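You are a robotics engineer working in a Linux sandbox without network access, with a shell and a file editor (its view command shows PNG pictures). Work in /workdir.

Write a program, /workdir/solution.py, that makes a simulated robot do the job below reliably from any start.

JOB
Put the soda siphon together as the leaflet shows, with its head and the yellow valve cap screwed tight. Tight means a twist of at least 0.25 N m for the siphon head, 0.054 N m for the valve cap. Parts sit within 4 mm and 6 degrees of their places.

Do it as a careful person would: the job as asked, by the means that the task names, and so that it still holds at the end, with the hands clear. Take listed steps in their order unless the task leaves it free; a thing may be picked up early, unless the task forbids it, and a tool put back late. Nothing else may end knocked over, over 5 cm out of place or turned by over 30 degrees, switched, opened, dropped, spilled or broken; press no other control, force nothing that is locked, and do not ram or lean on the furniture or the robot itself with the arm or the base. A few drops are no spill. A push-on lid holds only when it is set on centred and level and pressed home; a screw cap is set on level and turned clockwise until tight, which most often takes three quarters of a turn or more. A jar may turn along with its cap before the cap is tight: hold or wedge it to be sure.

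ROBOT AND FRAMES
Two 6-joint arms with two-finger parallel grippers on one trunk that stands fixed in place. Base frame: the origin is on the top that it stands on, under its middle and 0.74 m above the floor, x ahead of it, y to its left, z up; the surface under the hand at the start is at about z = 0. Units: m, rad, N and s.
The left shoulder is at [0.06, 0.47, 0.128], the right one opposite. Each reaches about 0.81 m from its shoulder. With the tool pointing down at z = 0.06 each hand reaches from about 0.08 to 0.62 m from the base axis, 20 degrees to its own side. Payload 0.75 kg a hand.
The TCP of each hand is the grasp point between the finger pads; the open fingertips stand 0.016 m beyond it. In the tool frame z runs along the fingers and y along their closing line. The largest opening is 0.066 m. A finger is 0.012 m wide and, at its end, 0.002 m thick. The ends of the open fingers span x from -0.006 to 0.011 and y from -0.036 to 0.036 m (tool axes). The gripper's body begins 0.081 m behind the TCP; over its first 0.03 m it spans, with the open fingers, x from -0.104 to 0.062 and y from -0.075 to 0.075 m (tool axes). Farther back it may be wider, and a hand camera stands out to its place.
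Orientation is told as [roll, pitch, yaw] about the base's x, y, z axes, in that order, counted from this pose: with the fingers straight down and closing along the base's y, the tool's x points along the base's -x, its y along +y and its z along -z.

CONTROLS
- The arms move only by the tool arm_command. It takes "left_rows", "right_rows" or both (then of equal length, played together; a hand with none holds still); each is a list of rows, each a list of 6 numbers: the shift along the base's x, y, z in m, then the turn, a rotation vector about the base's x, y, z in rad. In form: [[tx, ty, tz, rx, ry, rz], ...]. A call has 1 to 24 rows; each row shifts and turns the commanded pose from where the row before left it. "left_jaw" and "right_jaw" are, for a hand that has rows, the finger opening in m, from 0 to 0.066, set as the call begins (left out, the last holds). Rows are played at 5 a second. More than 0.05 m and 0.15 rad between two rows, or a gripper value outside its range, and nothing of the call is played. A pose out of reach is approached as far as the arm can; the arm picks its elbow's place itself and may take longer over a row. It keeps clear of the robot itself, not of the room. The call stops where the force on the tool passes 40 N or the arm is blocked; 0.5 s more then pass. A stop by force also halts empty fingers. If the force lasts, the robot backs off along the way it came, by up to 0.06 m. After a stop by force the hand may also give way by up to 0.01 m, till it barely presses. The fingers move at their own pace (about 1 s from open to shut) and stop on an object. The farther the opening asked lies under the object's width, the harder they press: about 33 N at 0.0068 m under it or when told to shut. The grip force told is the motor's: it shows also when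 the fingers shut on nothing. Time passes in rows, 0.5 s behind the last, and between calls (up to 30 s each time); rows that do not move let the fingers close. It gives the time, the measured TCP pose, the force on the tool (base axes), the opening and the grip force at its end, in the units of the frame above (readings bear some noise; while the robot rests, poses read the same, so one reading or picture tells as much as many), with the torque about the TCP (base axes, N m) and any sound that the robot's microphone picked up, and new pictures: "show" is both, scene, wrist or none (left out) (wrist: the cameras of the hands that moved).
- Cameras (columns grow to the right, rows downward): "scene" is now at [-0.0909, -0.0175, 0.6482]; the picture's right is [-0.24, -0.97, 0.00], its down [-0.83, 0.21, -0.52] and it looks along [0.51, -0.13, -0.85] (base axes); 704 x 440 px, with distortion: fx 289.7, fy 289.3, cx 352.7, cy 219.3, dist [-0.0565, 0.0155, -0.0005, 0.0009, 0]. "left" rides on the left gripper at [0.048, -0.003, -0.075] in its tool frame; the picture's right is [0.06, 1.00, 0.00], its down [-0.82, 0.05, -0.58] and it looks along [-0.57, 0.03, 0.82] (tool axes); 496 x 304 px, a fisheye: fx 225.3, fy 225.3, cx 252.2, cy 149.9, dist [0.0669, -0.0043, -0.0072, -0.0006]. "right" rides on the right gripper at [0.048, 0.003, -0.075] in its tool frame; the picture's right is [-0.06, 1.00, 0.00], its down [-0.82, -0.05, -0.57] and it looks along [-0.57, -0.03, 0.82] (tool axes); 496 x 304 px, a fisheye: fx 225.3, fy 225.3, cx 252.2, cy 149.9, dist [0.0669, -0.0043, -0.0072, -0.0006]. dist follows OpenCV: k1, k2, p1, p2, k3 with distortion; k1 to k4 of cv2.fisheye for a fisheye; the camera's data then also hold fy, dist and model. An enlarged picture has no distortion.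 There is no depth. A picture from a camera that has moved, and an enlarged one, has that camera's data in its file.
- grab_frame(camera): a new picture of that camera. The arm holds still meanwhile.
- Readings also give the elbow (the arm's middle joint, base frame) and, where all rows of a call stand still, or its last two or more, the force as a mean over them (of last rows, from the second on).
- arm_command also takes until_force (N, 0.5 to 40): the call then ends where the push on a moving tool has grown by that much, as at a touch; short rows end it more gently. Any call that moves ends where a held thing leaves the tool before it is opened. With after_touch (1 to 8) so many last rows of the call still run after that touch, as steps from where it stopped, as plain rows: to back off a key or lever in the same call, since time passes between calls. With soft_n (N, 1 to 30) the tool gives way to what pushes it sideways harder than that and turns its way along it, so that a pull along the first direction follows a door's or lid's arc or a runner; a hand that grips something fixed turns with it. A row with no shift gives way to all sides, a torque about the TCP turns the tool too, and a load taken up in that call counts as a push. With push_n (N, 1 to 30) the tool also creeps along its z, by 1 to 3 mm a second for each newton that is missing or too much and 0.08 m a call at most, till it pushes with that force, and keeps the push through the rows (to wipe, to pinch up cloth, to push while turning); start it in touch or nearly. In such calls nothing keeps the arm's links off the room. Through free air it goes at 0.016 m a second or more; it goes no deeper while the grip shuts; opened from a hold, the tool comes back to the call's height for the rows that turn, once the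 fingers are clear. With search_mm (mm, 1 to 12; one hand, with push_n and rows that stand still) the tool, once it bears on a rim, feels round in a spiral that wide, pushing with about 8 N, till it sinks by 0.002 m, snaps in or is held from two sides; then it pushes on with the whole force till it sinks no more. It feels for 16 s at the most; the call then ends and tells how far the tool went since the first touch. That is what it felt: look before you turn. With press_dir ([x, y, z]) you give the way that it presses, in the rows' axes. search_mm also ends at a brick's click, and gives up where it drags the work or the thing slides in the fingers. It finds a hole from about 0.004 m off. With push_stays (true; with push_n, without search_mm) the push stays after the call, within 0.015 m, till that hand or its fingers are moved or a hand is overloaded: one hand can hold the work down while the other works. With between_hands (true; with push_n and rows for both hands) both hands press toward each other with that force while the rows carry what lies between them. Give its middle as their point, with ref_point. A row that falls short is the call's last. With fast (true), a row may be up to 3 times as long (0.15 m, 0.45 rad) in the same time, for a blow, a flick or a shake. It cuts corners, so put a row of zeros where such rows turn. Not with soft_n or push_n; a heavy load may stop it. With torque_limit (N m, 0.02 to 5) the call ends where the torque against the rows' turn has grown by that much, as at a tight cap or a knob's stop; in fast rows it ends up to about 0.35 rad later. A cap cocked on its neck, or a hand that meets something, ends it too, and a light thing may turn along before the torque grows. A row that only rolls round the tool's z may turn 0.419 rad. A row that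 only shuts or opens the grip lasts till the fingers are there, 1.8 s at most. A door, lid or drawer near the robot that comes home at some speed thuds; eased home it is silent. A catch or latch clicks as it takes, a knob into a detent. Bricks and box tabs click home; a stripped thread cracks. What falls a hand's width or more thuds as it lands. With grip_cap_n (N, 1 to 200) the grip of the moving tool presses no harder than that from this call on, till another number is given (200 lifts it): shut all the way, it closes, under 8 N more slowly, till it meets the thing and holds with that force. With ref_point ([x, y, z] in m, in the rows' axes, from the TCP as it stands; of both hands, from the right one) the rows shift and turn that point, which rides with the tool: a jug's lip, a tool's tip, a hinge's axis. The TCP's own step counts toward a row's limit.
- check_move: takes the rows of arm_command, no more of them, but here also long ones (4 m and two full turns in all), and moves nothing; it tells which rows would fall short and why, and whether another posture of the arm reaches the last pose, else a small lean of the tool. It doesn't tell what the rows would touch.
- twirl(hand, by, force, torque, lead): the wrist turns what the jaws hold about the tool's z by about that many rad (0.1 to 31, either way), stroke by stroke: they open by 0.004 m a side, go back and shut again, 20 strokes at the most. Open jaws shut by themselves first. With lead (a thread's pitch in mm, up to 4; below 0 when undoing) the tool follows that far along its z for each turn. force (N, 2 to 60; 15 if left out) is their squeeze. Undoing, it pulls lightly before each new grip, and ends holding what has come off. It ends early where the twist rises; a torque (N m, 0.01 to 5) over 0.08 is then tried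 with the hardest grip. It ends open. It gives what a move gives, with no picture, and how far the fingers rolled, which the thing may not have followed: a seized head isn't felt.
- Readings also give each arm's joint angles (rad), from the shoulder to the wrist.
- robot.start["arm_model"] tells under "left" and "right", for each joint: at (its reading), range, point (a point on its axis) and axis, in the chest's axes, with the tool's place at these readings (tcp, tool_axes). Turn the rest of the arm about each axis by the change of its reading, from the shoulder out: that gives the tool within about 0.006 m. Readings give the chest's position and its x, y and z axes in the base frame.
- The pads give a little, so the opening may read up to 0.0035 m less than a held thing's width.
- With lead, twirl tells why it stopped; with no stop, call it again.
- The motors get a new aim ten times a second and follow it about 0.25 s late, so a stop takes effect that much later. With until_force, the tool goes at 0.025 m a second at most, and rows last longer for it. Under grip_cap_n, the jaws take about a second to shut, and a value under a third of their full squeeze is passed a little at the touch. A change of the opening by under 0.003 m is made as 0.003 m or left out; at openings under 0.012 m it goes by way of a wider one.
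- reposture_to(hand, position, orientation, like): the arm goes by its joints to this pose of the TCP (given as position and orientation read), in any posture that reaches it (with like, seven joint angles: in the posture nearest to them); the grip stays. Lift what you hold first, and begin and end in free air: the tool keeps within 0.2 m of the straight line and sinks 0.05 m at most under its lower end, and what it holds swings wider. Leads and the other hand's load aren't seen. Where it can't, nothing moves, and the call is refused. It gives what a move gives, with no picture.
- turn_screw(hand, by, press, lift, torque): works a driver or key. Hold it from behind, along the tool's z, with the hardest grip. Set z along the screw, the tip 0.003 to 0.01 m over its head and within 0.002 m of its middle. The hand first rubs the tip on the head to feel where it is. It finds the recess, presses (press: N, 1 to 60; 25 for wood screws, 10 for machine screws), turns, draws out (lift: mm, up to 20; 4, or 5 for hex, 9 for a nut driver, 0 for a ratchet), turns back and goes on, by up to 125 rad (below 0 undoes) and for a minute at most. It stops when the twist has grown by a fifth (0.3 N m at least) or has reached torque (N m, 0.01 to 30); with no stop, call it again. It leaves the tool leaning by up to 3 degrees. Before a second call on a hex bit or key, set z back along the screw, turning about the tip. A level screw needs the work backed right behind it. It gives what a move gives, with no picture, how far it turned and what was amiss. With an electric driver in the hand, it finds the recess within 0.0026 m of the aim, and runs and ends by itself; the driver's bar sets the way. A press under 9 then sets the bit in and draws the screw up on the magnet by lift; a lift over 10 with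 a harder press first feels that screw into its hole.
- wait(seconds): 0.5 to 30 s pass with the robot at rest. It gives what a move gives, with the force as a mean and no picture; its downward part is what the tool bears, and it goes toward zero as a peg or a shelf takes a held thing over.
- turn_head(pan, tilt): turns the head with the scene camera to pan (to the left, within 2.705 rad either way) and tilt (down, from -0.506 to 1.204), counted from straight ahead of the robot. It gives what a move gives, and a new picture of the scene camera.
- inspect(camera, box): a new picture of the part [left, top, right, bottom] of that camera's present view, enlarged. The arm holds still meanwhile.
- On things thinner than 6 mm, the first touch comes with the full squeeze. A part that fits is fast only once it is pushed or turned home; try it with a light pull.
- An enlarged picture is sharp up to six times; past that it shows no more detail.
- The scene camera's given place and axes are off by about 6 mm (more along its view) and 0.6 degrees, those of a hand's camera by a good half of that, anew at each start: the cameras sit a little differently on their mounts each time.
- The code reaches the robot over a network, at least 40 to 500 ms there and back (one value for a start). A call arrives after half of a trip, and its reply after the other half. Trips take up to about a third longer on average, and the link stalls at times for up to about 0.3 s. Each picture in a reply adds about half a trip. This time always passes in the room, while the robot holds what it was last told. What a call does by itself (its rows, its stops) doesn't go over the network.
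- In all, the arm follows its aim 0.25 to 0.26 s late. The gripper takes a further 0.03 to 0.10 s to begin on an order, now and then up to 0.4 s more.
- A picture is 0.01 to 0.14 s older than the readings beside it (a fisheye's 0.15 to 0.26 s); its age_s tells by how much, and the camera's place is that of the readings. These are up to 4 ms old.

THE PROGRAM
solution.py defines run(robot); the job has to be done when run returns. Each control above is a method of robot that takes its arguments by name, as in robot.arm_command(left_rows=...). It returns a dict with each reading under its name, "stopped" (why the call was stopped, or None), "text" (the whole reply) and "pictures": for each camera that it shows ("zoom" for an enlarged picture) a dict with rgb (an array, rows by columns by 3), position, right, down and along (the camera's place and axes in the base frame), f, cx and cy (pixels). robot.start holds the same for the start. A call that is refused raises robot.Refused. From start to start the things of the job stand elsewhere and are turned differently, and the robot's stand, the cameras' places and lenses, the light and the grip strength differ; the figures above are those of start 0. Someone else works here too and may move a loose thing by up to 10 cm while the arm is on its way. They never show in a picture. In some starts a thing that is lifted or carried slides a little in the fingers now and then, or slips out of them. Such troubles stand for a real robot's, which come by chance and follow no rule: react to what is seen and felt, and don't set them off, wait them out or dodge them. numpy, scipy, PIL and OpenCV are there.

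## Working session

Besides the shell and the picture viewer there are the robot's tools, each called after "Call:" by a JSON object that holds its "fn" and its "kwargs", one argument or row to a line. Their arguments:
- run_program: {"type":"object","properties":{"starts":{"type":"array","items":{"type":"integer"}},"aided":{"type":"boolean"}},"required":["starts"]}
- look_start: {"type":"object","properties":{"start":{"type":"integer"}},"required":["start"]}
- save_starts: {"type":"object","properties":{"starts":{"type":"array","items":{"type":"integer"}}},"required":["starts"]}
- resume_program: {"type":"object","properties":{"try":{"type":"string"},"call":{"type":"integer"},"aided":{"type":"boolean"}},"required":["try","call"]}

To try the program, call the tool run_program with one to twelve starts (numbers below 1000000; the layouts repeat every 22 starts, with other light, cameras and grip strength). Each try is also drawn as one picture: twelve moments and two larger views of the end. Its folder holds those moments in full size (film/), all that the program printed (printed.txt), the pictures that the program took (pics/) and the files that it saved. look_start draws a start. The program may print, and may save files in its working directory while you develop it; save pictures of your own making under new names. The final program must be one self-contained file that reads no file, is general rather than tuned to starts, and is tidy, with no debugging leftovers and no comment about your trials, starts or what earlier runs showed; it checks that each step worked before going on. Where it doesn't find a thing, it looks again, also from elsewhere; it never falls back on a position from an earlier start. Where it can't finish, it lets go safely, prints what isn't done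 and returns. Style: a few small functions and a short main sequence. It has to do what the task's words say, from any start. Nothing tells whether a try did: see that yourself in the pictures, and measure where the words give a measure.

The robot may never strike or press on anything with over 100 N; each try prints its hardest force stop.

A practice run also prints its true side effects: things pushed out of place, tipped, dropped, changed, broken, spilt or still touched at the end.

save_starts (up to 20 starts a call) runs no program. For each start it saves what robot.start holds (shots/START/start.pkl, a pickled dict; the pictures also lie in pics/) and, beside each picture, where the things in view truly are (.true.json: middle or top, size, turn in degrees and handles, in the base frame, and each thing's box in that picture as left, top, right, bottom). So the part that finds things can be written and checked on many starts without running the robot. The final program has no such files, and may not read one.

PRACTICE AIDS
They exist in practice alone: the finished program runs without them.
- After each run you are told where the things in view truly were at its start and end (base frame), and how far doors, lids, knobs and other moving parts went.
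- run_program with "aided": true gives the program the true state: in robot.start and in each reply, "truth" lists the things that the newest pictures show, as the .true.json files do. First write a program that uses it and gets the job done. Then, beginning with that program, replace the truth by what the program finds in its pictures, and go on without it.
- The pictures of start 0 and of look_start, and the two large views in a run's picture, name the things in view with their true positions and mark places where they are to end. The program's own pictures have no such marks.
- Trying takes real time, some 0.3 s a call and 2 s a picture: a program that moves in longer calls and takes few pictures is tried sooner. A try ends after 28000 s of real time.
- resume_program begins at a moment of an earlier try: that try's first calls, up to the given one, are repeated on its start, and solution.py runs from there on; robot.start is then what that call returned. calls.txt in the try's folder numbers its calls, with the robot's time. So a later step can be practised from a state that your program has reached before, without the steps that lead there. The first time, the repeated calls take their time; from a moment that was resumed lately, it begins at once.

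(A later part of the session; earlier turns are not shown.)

View /workdir/v/m.png

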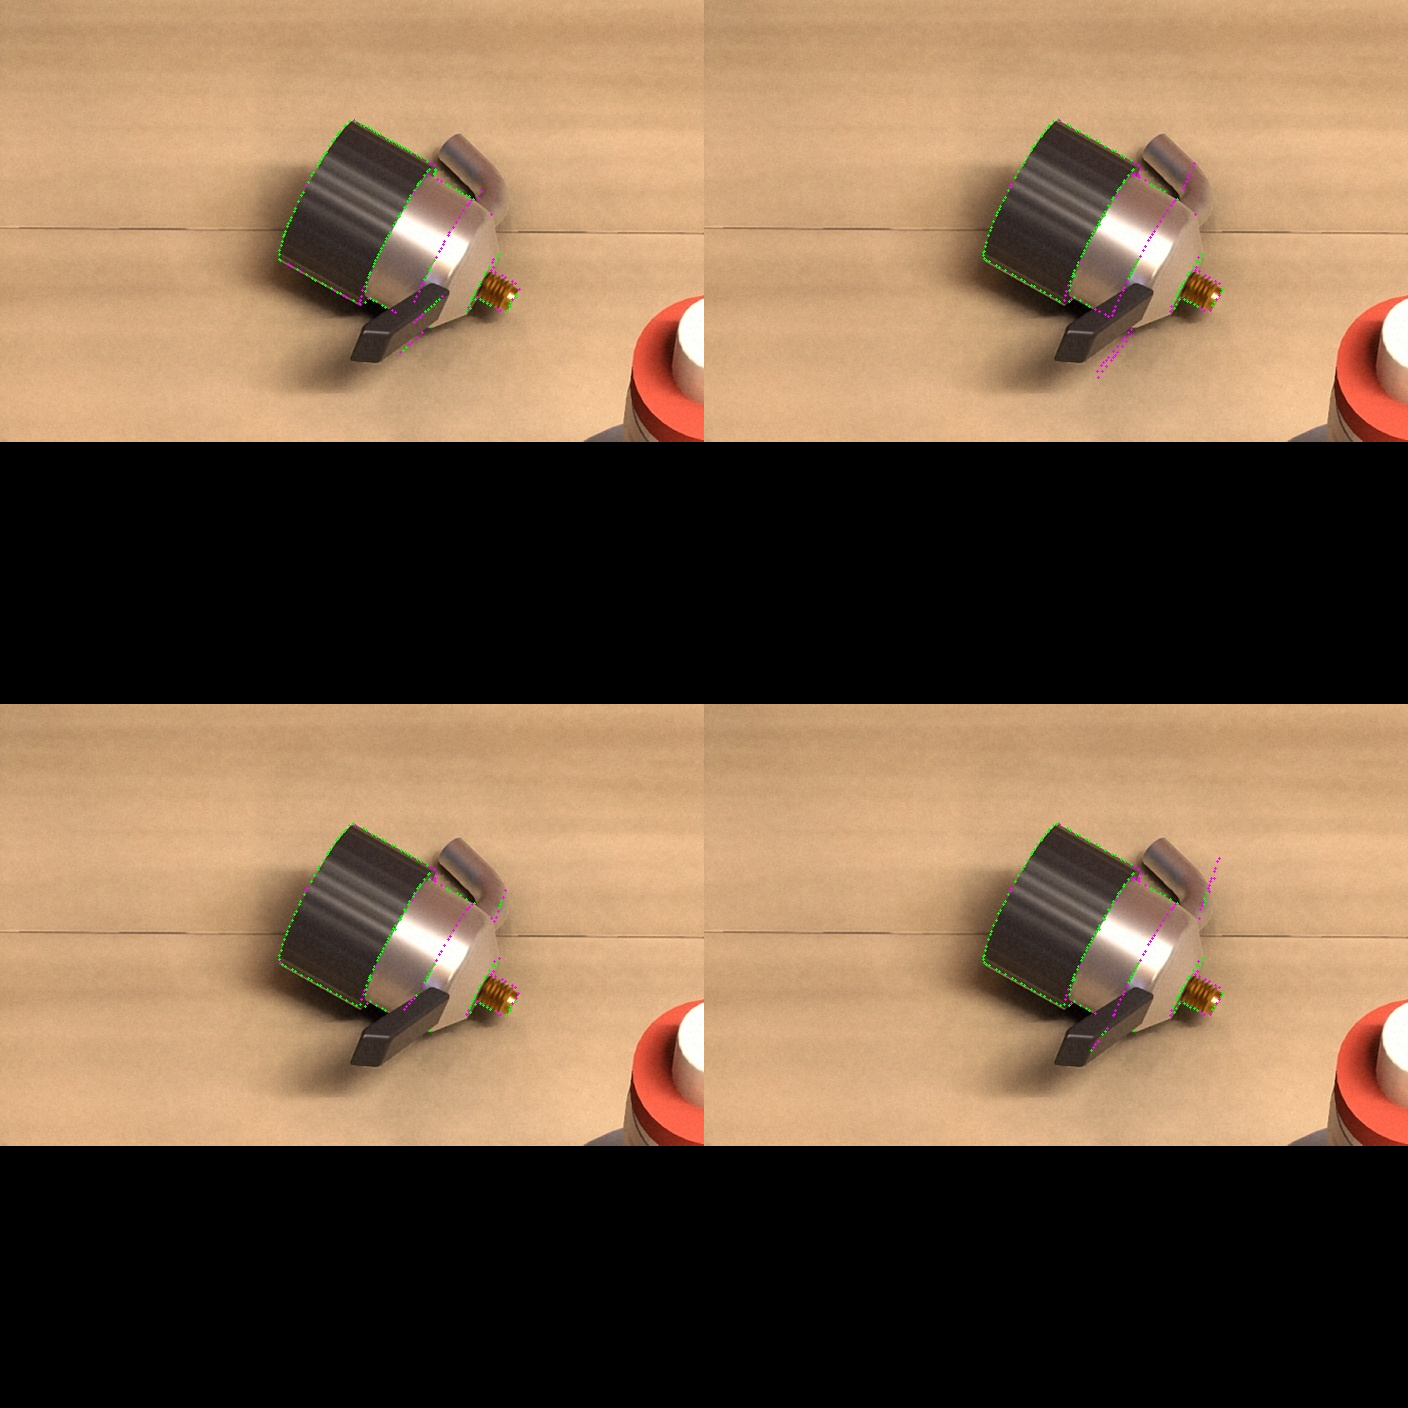

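```bash
cd /workdir; wc -l src/*.py; cat src/a_geom.py
```

```text
  164 src/a_geom.py
  230 src/b_vision.py
  216 src/c_arm.py
  252 src/d_cell.py
  120 src/debug.py
  396 src/e_job.py
    6 src/t1.py
   18 src/t2.py
 1402 total
"""Puts a soda siphon together: neck sleeve, sealing ring, riser tube, siphon head, valve cap.

The left hand stacks the three loose parts into the bottle and then holds its neck, while the right hand screws on
the head and the cap. Every pose comes from fitting the outline of a part to the edges in enlarged pictures.
"""
from collections import namedtuple
from copy import copy
from itertools import product

import cv2
import numpy as np
from scipy.spatial import ConvexHull
from scipy.spatial.distance import cdist
from scipy.spatial.transform import Rotation

X, Y, Z = np.eye(3)
DOWN = np.diag([-1., 1., -1.])
MM = 1e-3
RAY = np.r_[0.6:12:0.7, 12:60:1.5, 60:250:3]*MM


class Setback(Exception):
    """A step did not work out."""


# ---------------------------------------------------------------- geometry

def norm(v):
    return np.linalg.norm(v, axis=-1)


def unit(v):
    return v/np.maximum(norm(v), 1e-12)[..., None]


def rotation(vector):
    return cv2.Rodrigues(np.array(vector, float))[0]


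def arc(a, b):
    """The shortest turn, as a rotation vector, from direction a to direction b."""
    return unit(np.cross(a, b))*np.arctan2(norm(np.cross(a, b)), a @ b)


def spread(shift, turn):
    return np.diag(np.r_[np.ones(3)*shift, np.ones(3)*turn]**2)


class Pose:
    """A rigid placement: rotation matrix R and position p."""

    def __init__(self, R=np.eye(3), p=np.zeros(3)):
        self.R, self.p, self.z = np.array(R, float), np.array(p, float), np.array(R, float)[:, 2]

    def __call__(self, points):
        return np.asarray(points) @ self.R.T + self.p

    def __matmul__(self, other):
        return Pose(self.R @ other.R, self(other.p))

    def __sub__(self, other):
        return np.r_[self.p - other.p, Rotation.from_matrix(self.R @ other.R.T).as_rotvec()]

    def inv(self):
        return Pose(self.R.T, -self.p @ self.R)

    def moved(self, shift=0., turn=(0, 0, 0)):
        return Pose(rotation(turn) @ self.R, self.p + shift)


def tool_axes(azimuth, tilt):
    """The tool pointing down, raised by tilt toward that azimuth."""
    return rotation(azimuth*Z) @ rotation(-tilt*Y) @ DOWN


class Shape:
    """A turned outline of (radius, height, marks), with straight edges and solids that stand out from it, in mm.

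    Mark c: a circle shows at that corner. Mark o: it shows only where the surface turns away from the eye.
    Mark s: the stretch that follows shows in silhouette."""

    def __init__(self, outline=(), lines=(), solids=()):
        self.solids = [Hull(points) for points in solids]
        self.corners = np.array([corner[:2] for corner in outline]).reshape(-1, 2)*MM
        self.marks = [corner[2:] and corner[2] for corner in outline]
        self.lines, (self.radius, self.height) = np.reshape(lines, (-1, 2, 3))*MM, self.corners.max(0, initial=0)
        self.round, self.section = not len(lines), np.zeros((2500, 250), np.uint8)
        if outline:
            cv2.fillPoly(self.section, [np.int32((self.corners + [0, 0.25])*5e3*16)], 1, shift=4)
            self.section = cv2.erode(self.section, np.ones((3, 3)))

    def hides(self, points, eye):
        """Which of the points lie behind the shape, seen from eye."""
        ways, far = unit(eye - points), norm(eye - points)
        hidden = np.any([far < 0, *(solid.hides(points, eye) for solid in self.solids)], axis=0)
        nearest = -(points*ways)[:, :2].sum(1)/np.maximum(norm(ways[:, :2])**2, 1e-9)
        near = np.flatnonzero(norm((points + ways*np.clip(nearest, 0, far)[:, None])[:, :2]) < self.radius)
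        x, y, z = (points[near, None] + ways[near, None]*np.minimum(RAY, far[near, None])[..., None]).T
        cells = np.int32(np.clip([(z + 0.25)*5e3 + .5, np.hypot(x, y)*5e3 + .5], 0, [[[2499]], [[249]]]))
        hidden[near] |= self.section[cells[0], cells[1]].any(0)
        return hidden

    def contour(self, eye, gap):
        """Points, about gap apart, and tangents of the edges that show from eye."""
        bearing, far = np.arctan2(eye[1], eye[0]), np.hypot(eye[0], eye[1])
        lines, points, tangents = list(self.lines), [], []
        for (r0, z0), (r, z), (r2, z2), marks in zip(self.corners, self.corners[1:], self.corners[2:], self.marks[1:]):
            if 'c' in marks or 'o' in marks:
                a = np.linspace(0, 2*np.pi, int(np.clip(2*np.pi*r/gap, 12, 200)), endpoint=False) + bearing
                out, up = far*np.cos(a - bearing) - r, eye[2] - z
                a = a[((z - z0)*out - (r - r0)*up > 0) != ((z2 - z)*out - (r2 - r)*up > 0)] if 'o' in marks else a
                points.append(np.c_[r*np.cos(a), r*np.sin(a), z + 0*a])
                tangents.append(np.c_[-np.sin(a), np.cos(a), 0*a])
            if 's' in marks and abs(cosine := (r - (r2 - r)*(z - eye[2])/(z2 - z))/far) < 0.98:
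                for a in bearing + np.arccos(cosine)*np.array([-1, 1]):
                    lines.append(np.array([[r*np.cos(a), r*np.sin(a), z], [r2*np.cos(a), r2*np.sin(a), z2]]))
        for start, end in lines:
            n = int(np.clip(norm(np.cross(unit(eye - start), end - start))/gap, 1, 120))
            points.append(start + np.outer((np.arange(n) + .5)/n, end - start))
            tangents.append(np.tile(unit(end - start), (n, 1)))
        return np.vstack(points), np.vstack(tangents)


class Hull:
    """The convex solid around points given in mm; it only hides things."""

    def __init__(self, points):
        self.faces = ConvexHull(np.array(points)*MM).equations

    def hides(self, points, eye):
        start, end = (np.atleast_2d(p) @ self.faces[:, :3].T + self.faces[:, 3] for p in (points, eye))
        crossing = start/(start - end + 1e-15)
        enters, leaves = np.where(start > end, crossing, 0).max(1), np.where(start > end, 1, crossing).min(1)
        return np.maximum(enters, 0) < np.minimum(leaves, 1)


class Body:
    """A shape at a pose. What lies under the height `sunk` of its frame is out of sight; `squash` deforms it."""

    sunk, squash, bystanders, mates = -1., np.eye(3), (), ()

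    def __init__(self, shape, pose):
        self.shape, self.pose = shape, pose

    def at(self, pose):
        twin = copy(self)
        twin.pose = pose
        return twin

    def amid(self, bystanders, mates):
        """A twin that these bodies may hide; the mates go along wherever it is tried."""
        twin = copy(self)
        twin.bystanders, twin.mates = bystanders, [mate.at(self.pose.inv() @ mate.pose) for mate in mates]
        return twin

    def blockers(self):
        return [self, *self.bystanders, *(mate.at(self.pose @ mate.pose) for mate in self.mates)]

    def play(self, shift, lean, spin):
        """The covariance of its pose. A round body's spin does not show, so that is held fast."""
        covariance, axis = spread(shift, lean), np.r_[0, 0, 0, self.pose.z]
        return covariance + ((1e-3 if self.shape.round else spin)**2 - lean**2)*np.outer(axis, axis)
```

```bash
cd /workdir; cat src/b_vision.py
```

```text
# ---------------------------------------------------------------- fitting outlines to pictures

Match = namedtuple('Match', 'view body points pixels normals weights score', defaults=[0.])
NO_MATCH = Match(None, None, (), (), (), ())
SURE = 0.5
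TABLE = np.arange(-0.07, 0.45, 0.003), np.arange(-0.55, 0.45, 0.003)


class View:
    """An enlarged picture, taken by the camera `eye`."""

    def __init__(self, picture, eye):
        self.eye, self.rgb, self.f = eye, picture['rgb'], picture['f']
        self.middle = np.array([picture['cx'], picture['cy']])
        smooth = cv2.GaussianBlur(np.float32(self.rgb), (0, 0), 1.0)
        self.slopes = cv2.Sobel(smooth, -1, 1, 0)/8, cv2.Sobel(smooth, -1, 0, 1)/8
        self.noise = max(0.12, 0.8*np.median(norm(self.slopes[0])))
        self.maps = {shrink: [self.edge_map(angle, shrink) for angle in np.arange(12)*np.pi/12] for shrink in (2, 4)}

    def distinct(self, gx, gy, nx, ny):
        """The slope across a line with the normal (nx, ny), and how clearly (0 to 1) it makes an edge."""
        across = norm(gx*nx + gy*ny)
        excess = np.maximum(across - 2*norm(gy*nx - gx*ny) - self.noise, 0)
        return across, excess/(excess + 3*self.noise)

    def edge_map(self, angle, shrink):
        """How much each pixel of the shrunk picture stands out as an edge with its normal at that angle."""
        half = [cv2.resize(slope, None, fx=.5, fy=.5, interpolation=cv2.INTER_AREA) for slope in self.slopes]
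        clear = self.distinct(*half, np.float32(np.cos(angle)), np.float32(np.sin(angle)))[1]
        clear = cv2.resize(clear, None, fx=2/shrink, fy=2/shrink, interpolation=cv2.INTER_AREA)
        clear = cv2.GaussianBlur(cv2.dilate(clear, np.ones((3, 3)))/2 + clear/2, (0, 0), 0.8)
        return clear - 0.6*cv2.blur(clear, (13, 13))

    def project(self, points):
        local = self.eye.pose.inv()(points)
        return local[..., :2]/np.maximum(local[..., 2:], MM)*self.f + self.middle

    def scale(self, body):
        """The size of a pixel where the body's axis passes the middle of the picture."""
        ray = self.eye.pose.R @ unit(np.r_[np.array(self.rgb.shape[1::-1])/2 - self.middle, self.f])
        axis = body.pose(np.outer(np.linspace(0, body.shape.height, 9), Z)) - self.eye.pose.p
        return max(axis[np.argmax(unit(axis) @ ray)] @ self.eye.pose.z, 0.03)/self.f

    def outline(self, body, margin=4, gap=5):
        """The visible contour points of a body: in its own frame, in pixels, and their normals in the picture."""
        eye = self.eye.pose.p
        points, tangents = body.shape.contour(body.pose.inv()(eye), 0.7*gap*self.scale(body))
        pixels = self.project(body.pose(points @ body.squash))
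        normals = unit(self.project(body.pose((points + 1e-5*tangents) @ body.squash)) - pixels)[:, ::-1]*[1, -1]
        inside = np.all((pixels > margin) & (pixels < np.array(self.rgb.shape[1::-1]) - 1 - margin), axis=1)
        shown = np.flatnonzero(inside & (points[:, 2] >= body.sunk))
        for blocker in body.blockers():
            shown = shown[~blocker.shape.hides((blocker.pose.inv() @ body.pose)(points[shown]), blocker.pose.inv()(eye))]
        shown = shown[np.unique(pixels[shown]//gap @ [1, 1000], return_index=True)[1]]
        return points[shown] @ body.squash, pixels[shown], normals[shown]

    def rates(self, points, normals, pivot):
        """How fast the pixels of points move along their normals as the points shift, and turn about the pivot."""
        local = self.eye.pose.inv()(points)
        rate = np.c_[normals, -(normals*local[:, :2]).sum(1)/local[:, 2]]*self.f/local[:, 2:] @ self.eye.pose.R.T
        return np.c_[rate, np.cross(points - pivot, rate)]

    def match(self, body, reach):
        """Pairs each visible contour point with the likeliest edge within reach (pixels) along its normal."""
        points, pixels, normals = self.outline(body)
        if not len(points):
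            return NO_MATCH
        offsets, rows = np.arange(-reach - .5, reach + .6, .5), np.arange(len(points))
        sideways = np.arange(-3, 3.1, 1.5)[:, None]*(normals[:, ::-1]*[-1, 1])[:, None, None]
        at = np.float32(pixels[:, None, None] + offsets[:, None, None]*normals[:, None, None] + sideways)
        slopes = [cv2.remap(slope, at.reshape(len(at), -1, 2), None, cv2.INTER_LINEAR).reshape(len(at), -1, 5, 3).mean(2)
                  for slope in self.slopes]
        across, clear = self.distinct(*slopes, normals[:, :1, None], normals[:, 1:, None])
        a, b, c = across[:, :-2], across[:, 1:-1], across[:, 2:]
        clear = clear[:, 1:-1]*((b >= a) & (b > c))
        best = np.argmax(clear*np.exp(-(offsets[1:-1]/reach)**2), axis=1)
        fine = np.clip((a - c)[rows, best]/np.minimum(2*(a - 2*b + c)[rows, best], -1e-6), -1, 1)
        found = pixels + (offsets[1:-1][best] + fine/2)[:, None]*normals
        return Match(self, body, points, found, normals, clear[rows, best])


def misfit(match):
    return ((match.pixels - match.view.project(match.body.pose(match.points)))*match.normals).sum(1)


def adjust(matches, priors, slack=np.inf, rounds=3):
    """Moves the bodies and cameras in priors, {body: (expected pose, covariance)}, till the matches agree."""
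    slots = {body: slice(6*i, 6*i + 6) for i, body in enumerate(priors)}
    for _ in range(rounds):
        normal, pull = np.zeros((6*len(slots), 6*len(slots))), np.zeros(6*len(slots))
        for body, (pose, covariance) in priors.items():
            weight = np.linalg.inv(covariance)
            normal[slots[body], slots[body]], pull[slots[body]] = weight, weight @ (pose - body.pose)
        for match in matches:
            world, error, jacobian = match.body.pose(match.points), misfit(match), np.zeros((len(match.points), len(pull)))
            for body, sign in ((match.body, 1), (match.view.eye, -1)):
                if body in slots:
                    jacobian[:, slots[body]] = sign*match.view.rates(world, match.normals, body.pose.p)
            weights = match.weights/(1 + (error/slack)**2)**2/6
            normal, pull = normal + jacobian.T*weights @ jacobian, pull + jacobian.T*weights @ error
        step = np.linalg.solve(normal, pull)
        for body, slot in slots.items():
            body.pose = body.pose.moved(step[slot][:3], step[slot][3:])


def merge(matches, match, priors):
    """Adds a match and adjusts the poses to it, unless it is at odds with the matches so far."""
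    poses, joint = {body: body.pose for body in priors}, [*matches, match]
    adjust(joint, priors)
    if all(np.average(misfit(m)**2, weights=m.weights) < 1 + (0.3*MM/m.view.scale(m.body))**2 for m in joint):
        return joint
    for body, pose in poses.items():
        body.pose = pose
    return matches


def fit(view, body, expected, doubt, lean):
    """Draws the body onto the nearest edges and scores that match.

    The score is the share of the contour that lies on an edge, averaged with the share for the way it is least held.
    Marks are lost for a short contour, the more so in a wide search, and for lying far from the expected pose."""
    grain = max(1, 0.22*MM/view.scale(body))
    for reach in np.round(grain*np.array([6, 4, 3, 2, 2])):
        if (match := view.match(body, reach)) is NO_MATCH:
            return match
        adjust([match], {body: (expected, body.play(doubt, lean, lean))}, 0.35*reach, 2)
    hits = (np.abs(misfit(match)) < 1.2*grain) & (match.weights > 0.2)
    rates = view.rates(body.pose(match.points), match.normals, body.pose.p)
    floor = np.linalg.inv(spread(MM, 0.02))*20
    least = np.linalg.eigvals(np.linalg.solve(rates.T @ rates + floor, rates.T*hits @ rates + floor)).real.min()
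    away = norm((body.pose(match.points) - expected(match.points)).mean(0))/doubt
    score = (least + hits.mean())/2*min(hits.sum()/(30 + 1500*doubt), 1) - 0.08*away**2
    return match._replace(weights=match.weights*hits, score=score)


def slide(view, pixels, normals, reach, shrink):
    """The shift, of up to reach pixels, at which contour points meet the most edges, and a score for it."""
    k = int(min(reach, 400)/shrink) + 1
    score = np.zeros((2*k + 1, 2*k + 1), np.float32)
    directions = np.int32(np.round(np.arctan2(normals[:, 1], normals[:, 0])*12/np.pi)) % 12
    for (u, v), direction in zip((np.int32((pixels + 0.5)//shrink) - k).tolist(), directions):
        patch = view.maps[shrink][direction][max(v, 0):max(v + 2*k + 1, 0), max(u, 0):max(u + 2*k + 1, 0)]
        score[max(-v, 0):, max(-u, 0):][:patch.shape[0], :patch.shape[1]] += patch
    v, u = np.unravel_index(score.argmax(), score.shape)
    return np.array([u - k, v - k])*shrink, score.max()/max(len(pixels), 20)


def scatter(view, body, doubt, lean, count, shrink):
    """Tries that many depths and leans of a body, each slid across the view; gives scores and poses, best first."""
    reach = doubt/view.scale(body)
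    points, _, normals = view.outline(body, margin=-reach/3, gap=12)
    if len(points) < 8:
        return []
    middle, trials = body.pose(points.mean(0)), []
    for sample in (0.5 + np.outer(np.arange(count), [0.8567, 0.7339, 0.6287, 0.5386])) % 1*2 - 1:
        place = middle + doubt*sample[0]*unit(middle - view.eye.pose.p)
        pose = Pose(rotation(body.pose.R @ (sample[1:]*[1, 1, not body.shape.round])*lean), place) @ body.pose.moved(-middle)
        shift, score = slide(view, view.project(pose(points)), normals, reach, shrink)
        start, end = (unit(np.r_[view.project(place) + s - view.middle, view.f]) @ view.eye.pose.R.T for s in (0, shift))
        trials.append((score, pose.moved((end - start)*norm(place - view.eye.pose.p))))
    return sorted(trials, key=lambda trial: -trial[0])


def better(*matches):
    return max(matches, key=lambda match: match.score)


def polish(view, body, pose, doubt, lean):
    """Fits the body from the best of some poses close around that one, and again for as long as that gains."""
    best, gain = NO_MATCH, 1.
    while gain > 0.03 and best.score < 0.8 and (near := scatter(view, body.at(pose), doubt/5 + MM, lean/2.5, 40, 2)):
        match = fit(view, body.at(near[0][1]), body.pose, doubt, lean)
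        best, gain, pose = better(best, match), match.score - best.score, match.body and match.body.pose
    return best


def search(view, body, doubt, lean):
    """The best match for the body up to doubt (m) and lean (rad) from where it is expected."""
    best, tried, apart = NO_MATCH, [], np.repeat([0.3*doubt, 0.6*lean], 3)
    for _, pose in scatter(view, body, doubt, lean, int(8000*doubt) + 10, 4 if doubt > 6*MM else 2)[:30]:
        if len(tried) < 6 and best.score < 0.75 and all(norm((pose - other)/apart) > 1 for other in tried):
            tried.append(pose)
            best = better(best, polish(view, body, pose, doubt, lean))
    return best


class Camera:
    """One of the robot's cameras, at its best known pose."""

    def __init__(self, robot, name, picture):
        self.robot, self.name, self.lens = robot, name, picture
        axes = np.transpose([picture['right'], picture['down'], picture['along']])
        self.pose = Pose(Rotation.from_matrix(axes).as_matrix(), picture['position'])

    def pixels(self, points):
        local, lens = self.pose.inv()(points), self.lens
        angle = np.arctan2(norm(local[:, :2]), local[:, 2])
        radius = angle if lens['model'] == 'fisheye' else np.tan(np.minimum(angle, 1.2))
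        radius = radius*(1 + lens['dist'][0]*radius**2 + lens['dist'][1]*radius**4)
        return unit(local[:, :2])*radius[:, None]*lens['f'] + [lens['cx'], lens['cy']]

    def zoom(self, points, radius):
        """An enlarged view of the balls of that radius around those of the points that are in sight, or None."""
        size, pixels = np.array(self.lens['rgb'].shape[1::-1]), self.pixels(points)
        reach = radius*self.lens['f']/norm(points - self.pose.p)[:, None]
        shown = np.all((pixels > -reach/3) & (pixels < size + reach/3), axis=1)
        if not shown.any():
            return None
        box = np.clip([(pixels - reach)[shown].min(0), (pixels + reach)[shown].max(0)], 0, size)
        return View(self.robot.inspect(camera=self.name, box=np.int32(box).ravel().tolist())['pictures']['zoom'], self)

    def screened(self, point, screens):
        """Whether the line of sight to a point passes through one of the screens (balls)."""
        return np.any(norm(np.cross(unit(point - self.pose.p), screens[:, :3] - self.pose.p)) < screens[:, 3])

    def patches(self, tint, height, radius):
        """Places at that height where a patch of that size has most of the tint, best first.

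        The tint weighs the logarithms of red, green and blue."""
        rgb = self.robot.grab_frame(camera=self.name)['pictures'][self.name]['rgb']
        places, cells = np.stack(np.meshgrid(*TABLE, [height]), axis=-1)[:, :, 0], radius/0.003
        pixels = np.float32(self.pixels(places.reshape(-1, 3))).reshape(len(places), -1, 2)
        plan = cv2.remap(np.log(rgb + 12.) @ tint, pixels, None, cv2.INTER_LINEAR, None, cv2.BORDER_REPLICATE)
        plan = cv2.morphologyEx(plan, cv2.MORPH_TOPHAT, np.ones((int(2.6*cells),)*2))
        rise = cv2.GaussianBlur(plan, (0, 0), 0.7*cells) - cv2.GaussianBlur(plan, (0, 0), 2*cells)
        rise *= np.where((places[..., 0] > 0.25 - height/2) & (places[..., 1] < -0.04), 0.5, 1)  # the leaflet's pictures
        peaks = (rise == cv2.dilate(rise, np.ones((11, 11)))) & (rise > 0.005)
        return places[peaks][np.argsort(-rise[peaks])]
```

```bash
cd /workdir; cat src/c_arm.py
```

```text
# ---------------------------------------------------------------- arms

AXES = np.array([Z, Y, Y, Z, Y, Z])
LINKS = np.array([0*Z, 0.06*X + 0.3*Z, 0.3*Z, 0*Z, 0.2*Z, 0*Z])
LIMITS = np.array([[-3.054, -1.815, 0.035, -3.054, -1.833, -3.054], [3.054, 1.222, 3.107, 3.054, 2.199, 3.054]])
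JOINT_DOUBT = np.diag(np.array([0.015, 0.03, 0.03, 0.04, 0.05, 0.04])**2)
FINE = np.array([0.3*MM, 0.3*MM, 1*MM, 0.015, 0.015, 0.015])
OPEN = 0.066

# The gripper in its tool frame (mm): a finger's y counts from its pad; balls are centre and radius.
FINGER_EDGES = np.array([[(17, 20, -25), (9, 1.55, 16)], [(6, 0, 16), (-1, 0, 16)], [(-1, 0, 16), (-23.3, 6.17, -45)]])
FINGER = np.array([(9, 0, 16), (9, 2, 16), (-1, 0, 16), (-1, 2, 16), (17, 0, -25), (17, 20, -25), (-8, 20, -25),
                   (22, 6, -80), (22, 40, -80), (-30, 6, -80), (-30, 40, -80), (-23.3, 6, -45)])
FINGER_HULLS = Hull(FINGER), Hull(FINGER*[1, -1, 1])
FINGER_BALLS = np.array([(3, 2, 9, 7), (2, 10, -20, 15), (0, 20, -52, 22)])
HAND_HULLS = [Hull([*product(*spans)]) for spans in (((-22, 22), (-75, 75), (-72, -108)), ((-28, 28), (-28, 28), (-81, -230)),
                                                     ((-104, -40), (-23, 23), (-81, -125)), ((35, 62), (-9, 9), (-70, -100)))]
FOREARM_BALLS = np.array([(0, 0, z, 40) for z in (-60, -130, -200)])
HAND_BALLS = np.array([(0, 45, -105, 30), (0, -45, -105, 30), (40, 0, -95, 25), (-75, 0, -105, 32), (0, 0, -120, 40),
                       (0, 0, -170, 42), (0, 0, -210, 45)])


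def placed(pose, balls):
    return np.array([(*pose(np.multiply(centre, MM)), radius*MM) for *centre, radius in balls])


def eased(count):
    """Fractions of a way, for that many rows at full pace, that start and end gently."""
    count = int(1.5*count) + 1
    return (1 - np.cos(np.pi*np.arange(1, count + 1)/count))/2


def lead(q, way):
    """How far ahead of the joints the aim has to be for them to move that way."""
    stretch = max(0., q[1] + 0.4)
    return (way*np.array([2.5, 9 + 14*stretch, 7, 4, 4, 2]) - [0, 6 + 30*stretch, 0, 0, 0, 0])*1e-3


class Arm:
    """One arm. Its soft joints are steered one by one against their friction, and what its camera shows corrects
    its readings. Poses and `joints` are the best guess at the true ones; `q` and `aim` are as read and as told."""

    def __init__(self, robot, side):
        self.robot, self.side = robot, side
        self.shoulder = np.array([0.06, 0.47 if side == 'left' else -0.47, 0.128])
        self.offset = np.zeros(6)
        self.camera, self.mount, self.load = Camera(robot, side, robot.start['pictures'][side]), Pose(), None
        camera = self.camera.pose
        self.read(robot.start)
        self.aim = self.solve(Pose(DOWN, self.pose.p))
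        self.mount, self.camera.pose = self.pose.inv() @ camera, camera

    @property
    def pose(self):
        return self.camera.pose @ self.mount.inv()

    @property
    def joints(self):
        return self.q + self.offset

    def frames(self, q):
        """The frames at the far ends of the six links; the last one is the tool's."""
        frames = [Pose(p=self.shoulder)]
        for angle, axis, link in zip(q, AXES, LINKS):
            R = frames[-1].R @ rotation(angle*axis)
            frames.append(Pose(R, frames[-1].p + R @ link))
        return frames[1:]

    def jacobian(self, q, point):
        frames = self.frames(q)
        axes = np.array([frame.R @ axis for frame, axis in zip(frames, AXES)])
        return np.c_[np.cross(axes, point - [self.shoulder, *(frame.p for frame in frames[:5])]), axes].T

    def solve(self, pose):
        """The joint angles for a tool pose; for one out of reach, those of the stretched arm."""
        x, y, z = pose.p - norm(LINKS[4])*pose.z - self.shoulder
        upper, fore, kink = norm(LINKS[1]), norm(LINKS[2]), np.arctan2(LINKS[1, 0], LINKS[1, 2])
        bend = np.arccos(np.clip((x*x + y*y + z*z - upper**2 - fore**2)/(2*upper*fore), -1, 1))
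        lean = np.arctan2(np.hypot(x, y), z) - np.arctan2(fore*np.sin(bend), upper + fore*np.cos(bend))
        W = (rotation(np.arctan2(y, x)*Z) @ rotation((lean + bend)*Y)).T @ pose.R
        return np.array([np.arctan2(y, x), lean - kink, bend + kink, np.arctan2(W[1, 2], W[0, 2]),
                         np.arccos(np.clip(W[2, 2], -1, 1)), np.arctan2(W[2, 1], -W[2, 0])])

    def read(self, reply):
        side = self.side
        tool = Pose(Rotation.from_euler('xyz', reply[side + '_orientation']).as_matrix() @ DOWN, reply[side + '_position'])
        q = np.delete(reply[side + '_joint angles'], 2)*([-1, 1, 1, -1, 1, -1] if side == 'left' else 1)
        weights = np.r_[1, 1, 1, .15, .15, .15]
        J = weights[:, None]*self.jacobian(q, tool.p)
        self.q = q + np.linalg.solve(J.T @ J + 4e-4*np.eye(6), J.T @ (weights*(tool - self.frames(q)[-1])))
        self.reply, self.width = reply, reply[side + '_grip_width']
        self.camera.pose = self.frames(self.joints)[-1] @ self.mount
        if self.load:
            self.load.follow()

    def camera_doubt(self):
        J = self.jacobian(self.joints, self.camera.pose.p)
        return J @ JOINT_DOUBT @ J.T + spread(1e-4, 1e-3)

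    def believe_camera(self):
        """Sets the joints' offsets so that the camera lies where its pictures have put it."""
        seen = self.camera.pose
        for _ in range(3):
            self.camera.pose = self.frames(self.joints)[-1] @ self.mount
            J = self.jacobian(self.joints, self.camera.pose.p)
            self.offset = self.offset + JOINT_DOUBT @ J.T @ np.linalg.solve(self.camera_doubt(), seen - self.camera.pose)

    def blockers(self):
        fingers = [Body(hull, self.pose @ Pose(p=side*self.width/2*Y)) for hull, side in zip(FINGER_HULLS, (1, -1))]
        return fingers + [Body(hull, self.pose) for hull in HAND_HULLS]

    def balls(self, postures):
        """For each row of joint angles, the balls that cover forearm, hand and load."""
        finger = FINGER_BALLS + [0, self.width/2/MM, 0, 0]
        balls = np.vstack([HAND_BALLS, finger, finger*[1, -1, 1, 1]])*MM
        balls = np.vstack([balls, placed(self.load.local, self.load.balls)]) if self.load else balls
        balls, riders = np.tile(np.vstack([FOREARM_BALLS*MM, balls]), (len(postures), 1, 1)), len(FOREARM_BALLS)
        for joint in range(5, -1, -1):
            turns = Rotation.from_rotvec(np.outer(postures[:, joint], -AXES[joint])).as_matrix()
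            moved = balls[:, riders*(joint > 2):, :3]
            moved[:] = (moved + LINKS[joint]) @ turns
        return balls + np.r_[self.shoulder, 0]

    def send(self, aims, **options):
        """Plays joint aims as rows; gives whether all of them were played."""
        rows, pose = [], self.frames(self.aim)[-1]
        for aim in np.clip(aims, *(LIMITS + [[0.02], [-0.02]])):
            step = self.frames(aim)[-1] - pose
            count = 1 + int(max(norm(step[:3])/0.04, norm(step[3:])/0.13, *np.abs(aim - self.aim)/0.13))
            for self.aim in np.linspace(self.aim, aim, count + 1)[1:]:
                before, pose = pose, self.frames(self.aim)[-1]
                rows.append((pose - before).tolist())
        for first in range(0, len(rows), 24):
            least = self.width - 0.004 if self.load and not options else -1
            self.read(self.robot.arm_command(**{self.side + '_rows': rows[first:first + 24]}, **options))
            if self.reply['stopped'] or self.width < least:
                self.aim = self.q + lead(self.q, 0)
                return False
        return True

    def drive(self, aims):
        if not self.send(aims):
            raise Setback(f'the {self.side} arm was stopped ({self.reply["stopped"] or "its load slipped"})')

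    def follow(self, path):
        """Moves along a path of joint angles, with the aim so far ahead of each joint as its friction needs."""
        path = np.vstack([self.q, path - self.offset])
        ways = np.clip(np.diff(path, axis=0)*len(path)/0.004, -1, 1)
        aims = [q + lead(q, way) for q, way in zip(path, [ways[0], *ways])]
        self.drive([*aims, aims[-1], path[-1] + lead(path[-1], 0)])
        self.aim = self.q + lead(self.q, 0)

    def line(self, start, goal, pace):
        """Joint angles along the straight way from joint angles to a tool pose, at pace (m a row)."""
        pose, path = self.frames(start)[-1], [start]
        step = goal - pose
        for share in eased(max(norm(step[:3]), norm(step[3:])/5)/pace):
            path.append(self.solve(pose.moved(share*step[:3], share*step[3:])))
        return np.unwrap(path, axis=0)[1:]

    def move(self, goal, pace=0.008):
        self.follow(self.line(self.joints, goal, pace))

    def nudge(self, change, point, way):
        """One small step of a point; gives the joints' new ways. Shoulder and elbow only turn back where it pays."""
        J, options = self.jacobian(self.joints, point)/FINE[:, None], []
        for used in product([1], [1, 0], [1, 0], [1], [1], [1]):
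            step = np.linalg.solve((J*used).T @ (J*used) + 400*np.eye(6), (J*used).T @ (change/FINE))
            options.append((norm(J @ step - change/FINE)**2 + 0.8*np.sum((used*(step*way <= 0))[1:3]), step))
        step = min(options, key=lambda option: option[0])[1]
        new_way = np.clip(way + step/[4e-3, 1e-6, 1e-6, 4e-3, 4e-3, 4e-3], -1, 1)
        self.drive([self.aim + step + lead(self.q + step, new_way) - lead(self.q, way)])
        return new_way

    def glide(self, goal, point=np.zeros(3), step=3*MM, give=9*MM):
        """Takes a point of the tool frame straight to its place in small, corrected steps.

        Ends early, and eases off, where something holds it back by `give`; gives the distance that is left."""
        along, way, slack = unit(goal(point) - self.pose(point)), np.zeros(6), self.aim - self.q - lead(self.q, 0)
        for count in range(int(1.5*norm(goal(point) - self.pose(point))/step) + 9, -1, -1):
            error = np.r_[goal(point) - self.pose(point), (goal - self.pose)[3:]]
            strain = self.aim - self.q - lead(self.q, way) - slack
            there = norm(error/FINE) < 2.2
            if there or not count or norm(self.jacobian(self.joints, self.pose(point))[:3] @ strain) > give:
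                break
            far = max(error[:3] @ along - step/2, 0)
            way = self.nudge(0.6*error + np.r_[along*(min(far, step) - 0.6*far), 0, 0, 0], self.pose(point), way)
        if way.any():
            self.drive([self.q + lead(self.q, 0) + slack + strain*(1 if there else 0.3)])
        return norm(goal(point) - self.pose(point))

    def roll(self, angle, pace, advance=0., **options):
        """Turns the wrist at pace (rad a row) while the tool goes ahead; gives whether it got all the way."""
        end = self.solve(self.frames(self.aim)[-1] @ Pose(p=advance*Z))
        end[5] = self.aim[5] + angle
        return self.send(np.linspace(self.aim, end, int(abs(angle)/pace) + 2)[1:], **options)

    def jaws(self, opening, **options):
        self.send([self.aim]*(2 + int(abs(opening - self.width)/0.012)), **{self.side + '_jaw': opening}, **options)

    def calibrate(self):
        """Finds how the camera sits on the hand from where it sees the fingers."""
        matches, prior = [], {self.camera: (self.camera.pose, spread(0.004, 0.007))}
        tool = self.pose
        for opening in (0.03, OPEN):
            self.jaws(opening)
            edges = FINGER_EDGES + self.width/2/MM*Y
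            fingers = Body(Shape(lines=[edges, edges*[1, -1, 1]]), tool)
            self.camera.pose = prior[self.camera][0]
            match = search(self.camera.zoom(tool([0*Z]), 0.048), fingers, 0.012, 0.012)
            if match.score > SURE:
                matches.append(match._replace(body=fingers))
        adjust(matches, prior)
        self.mount = tool.inv() @ self.camera.pose
```

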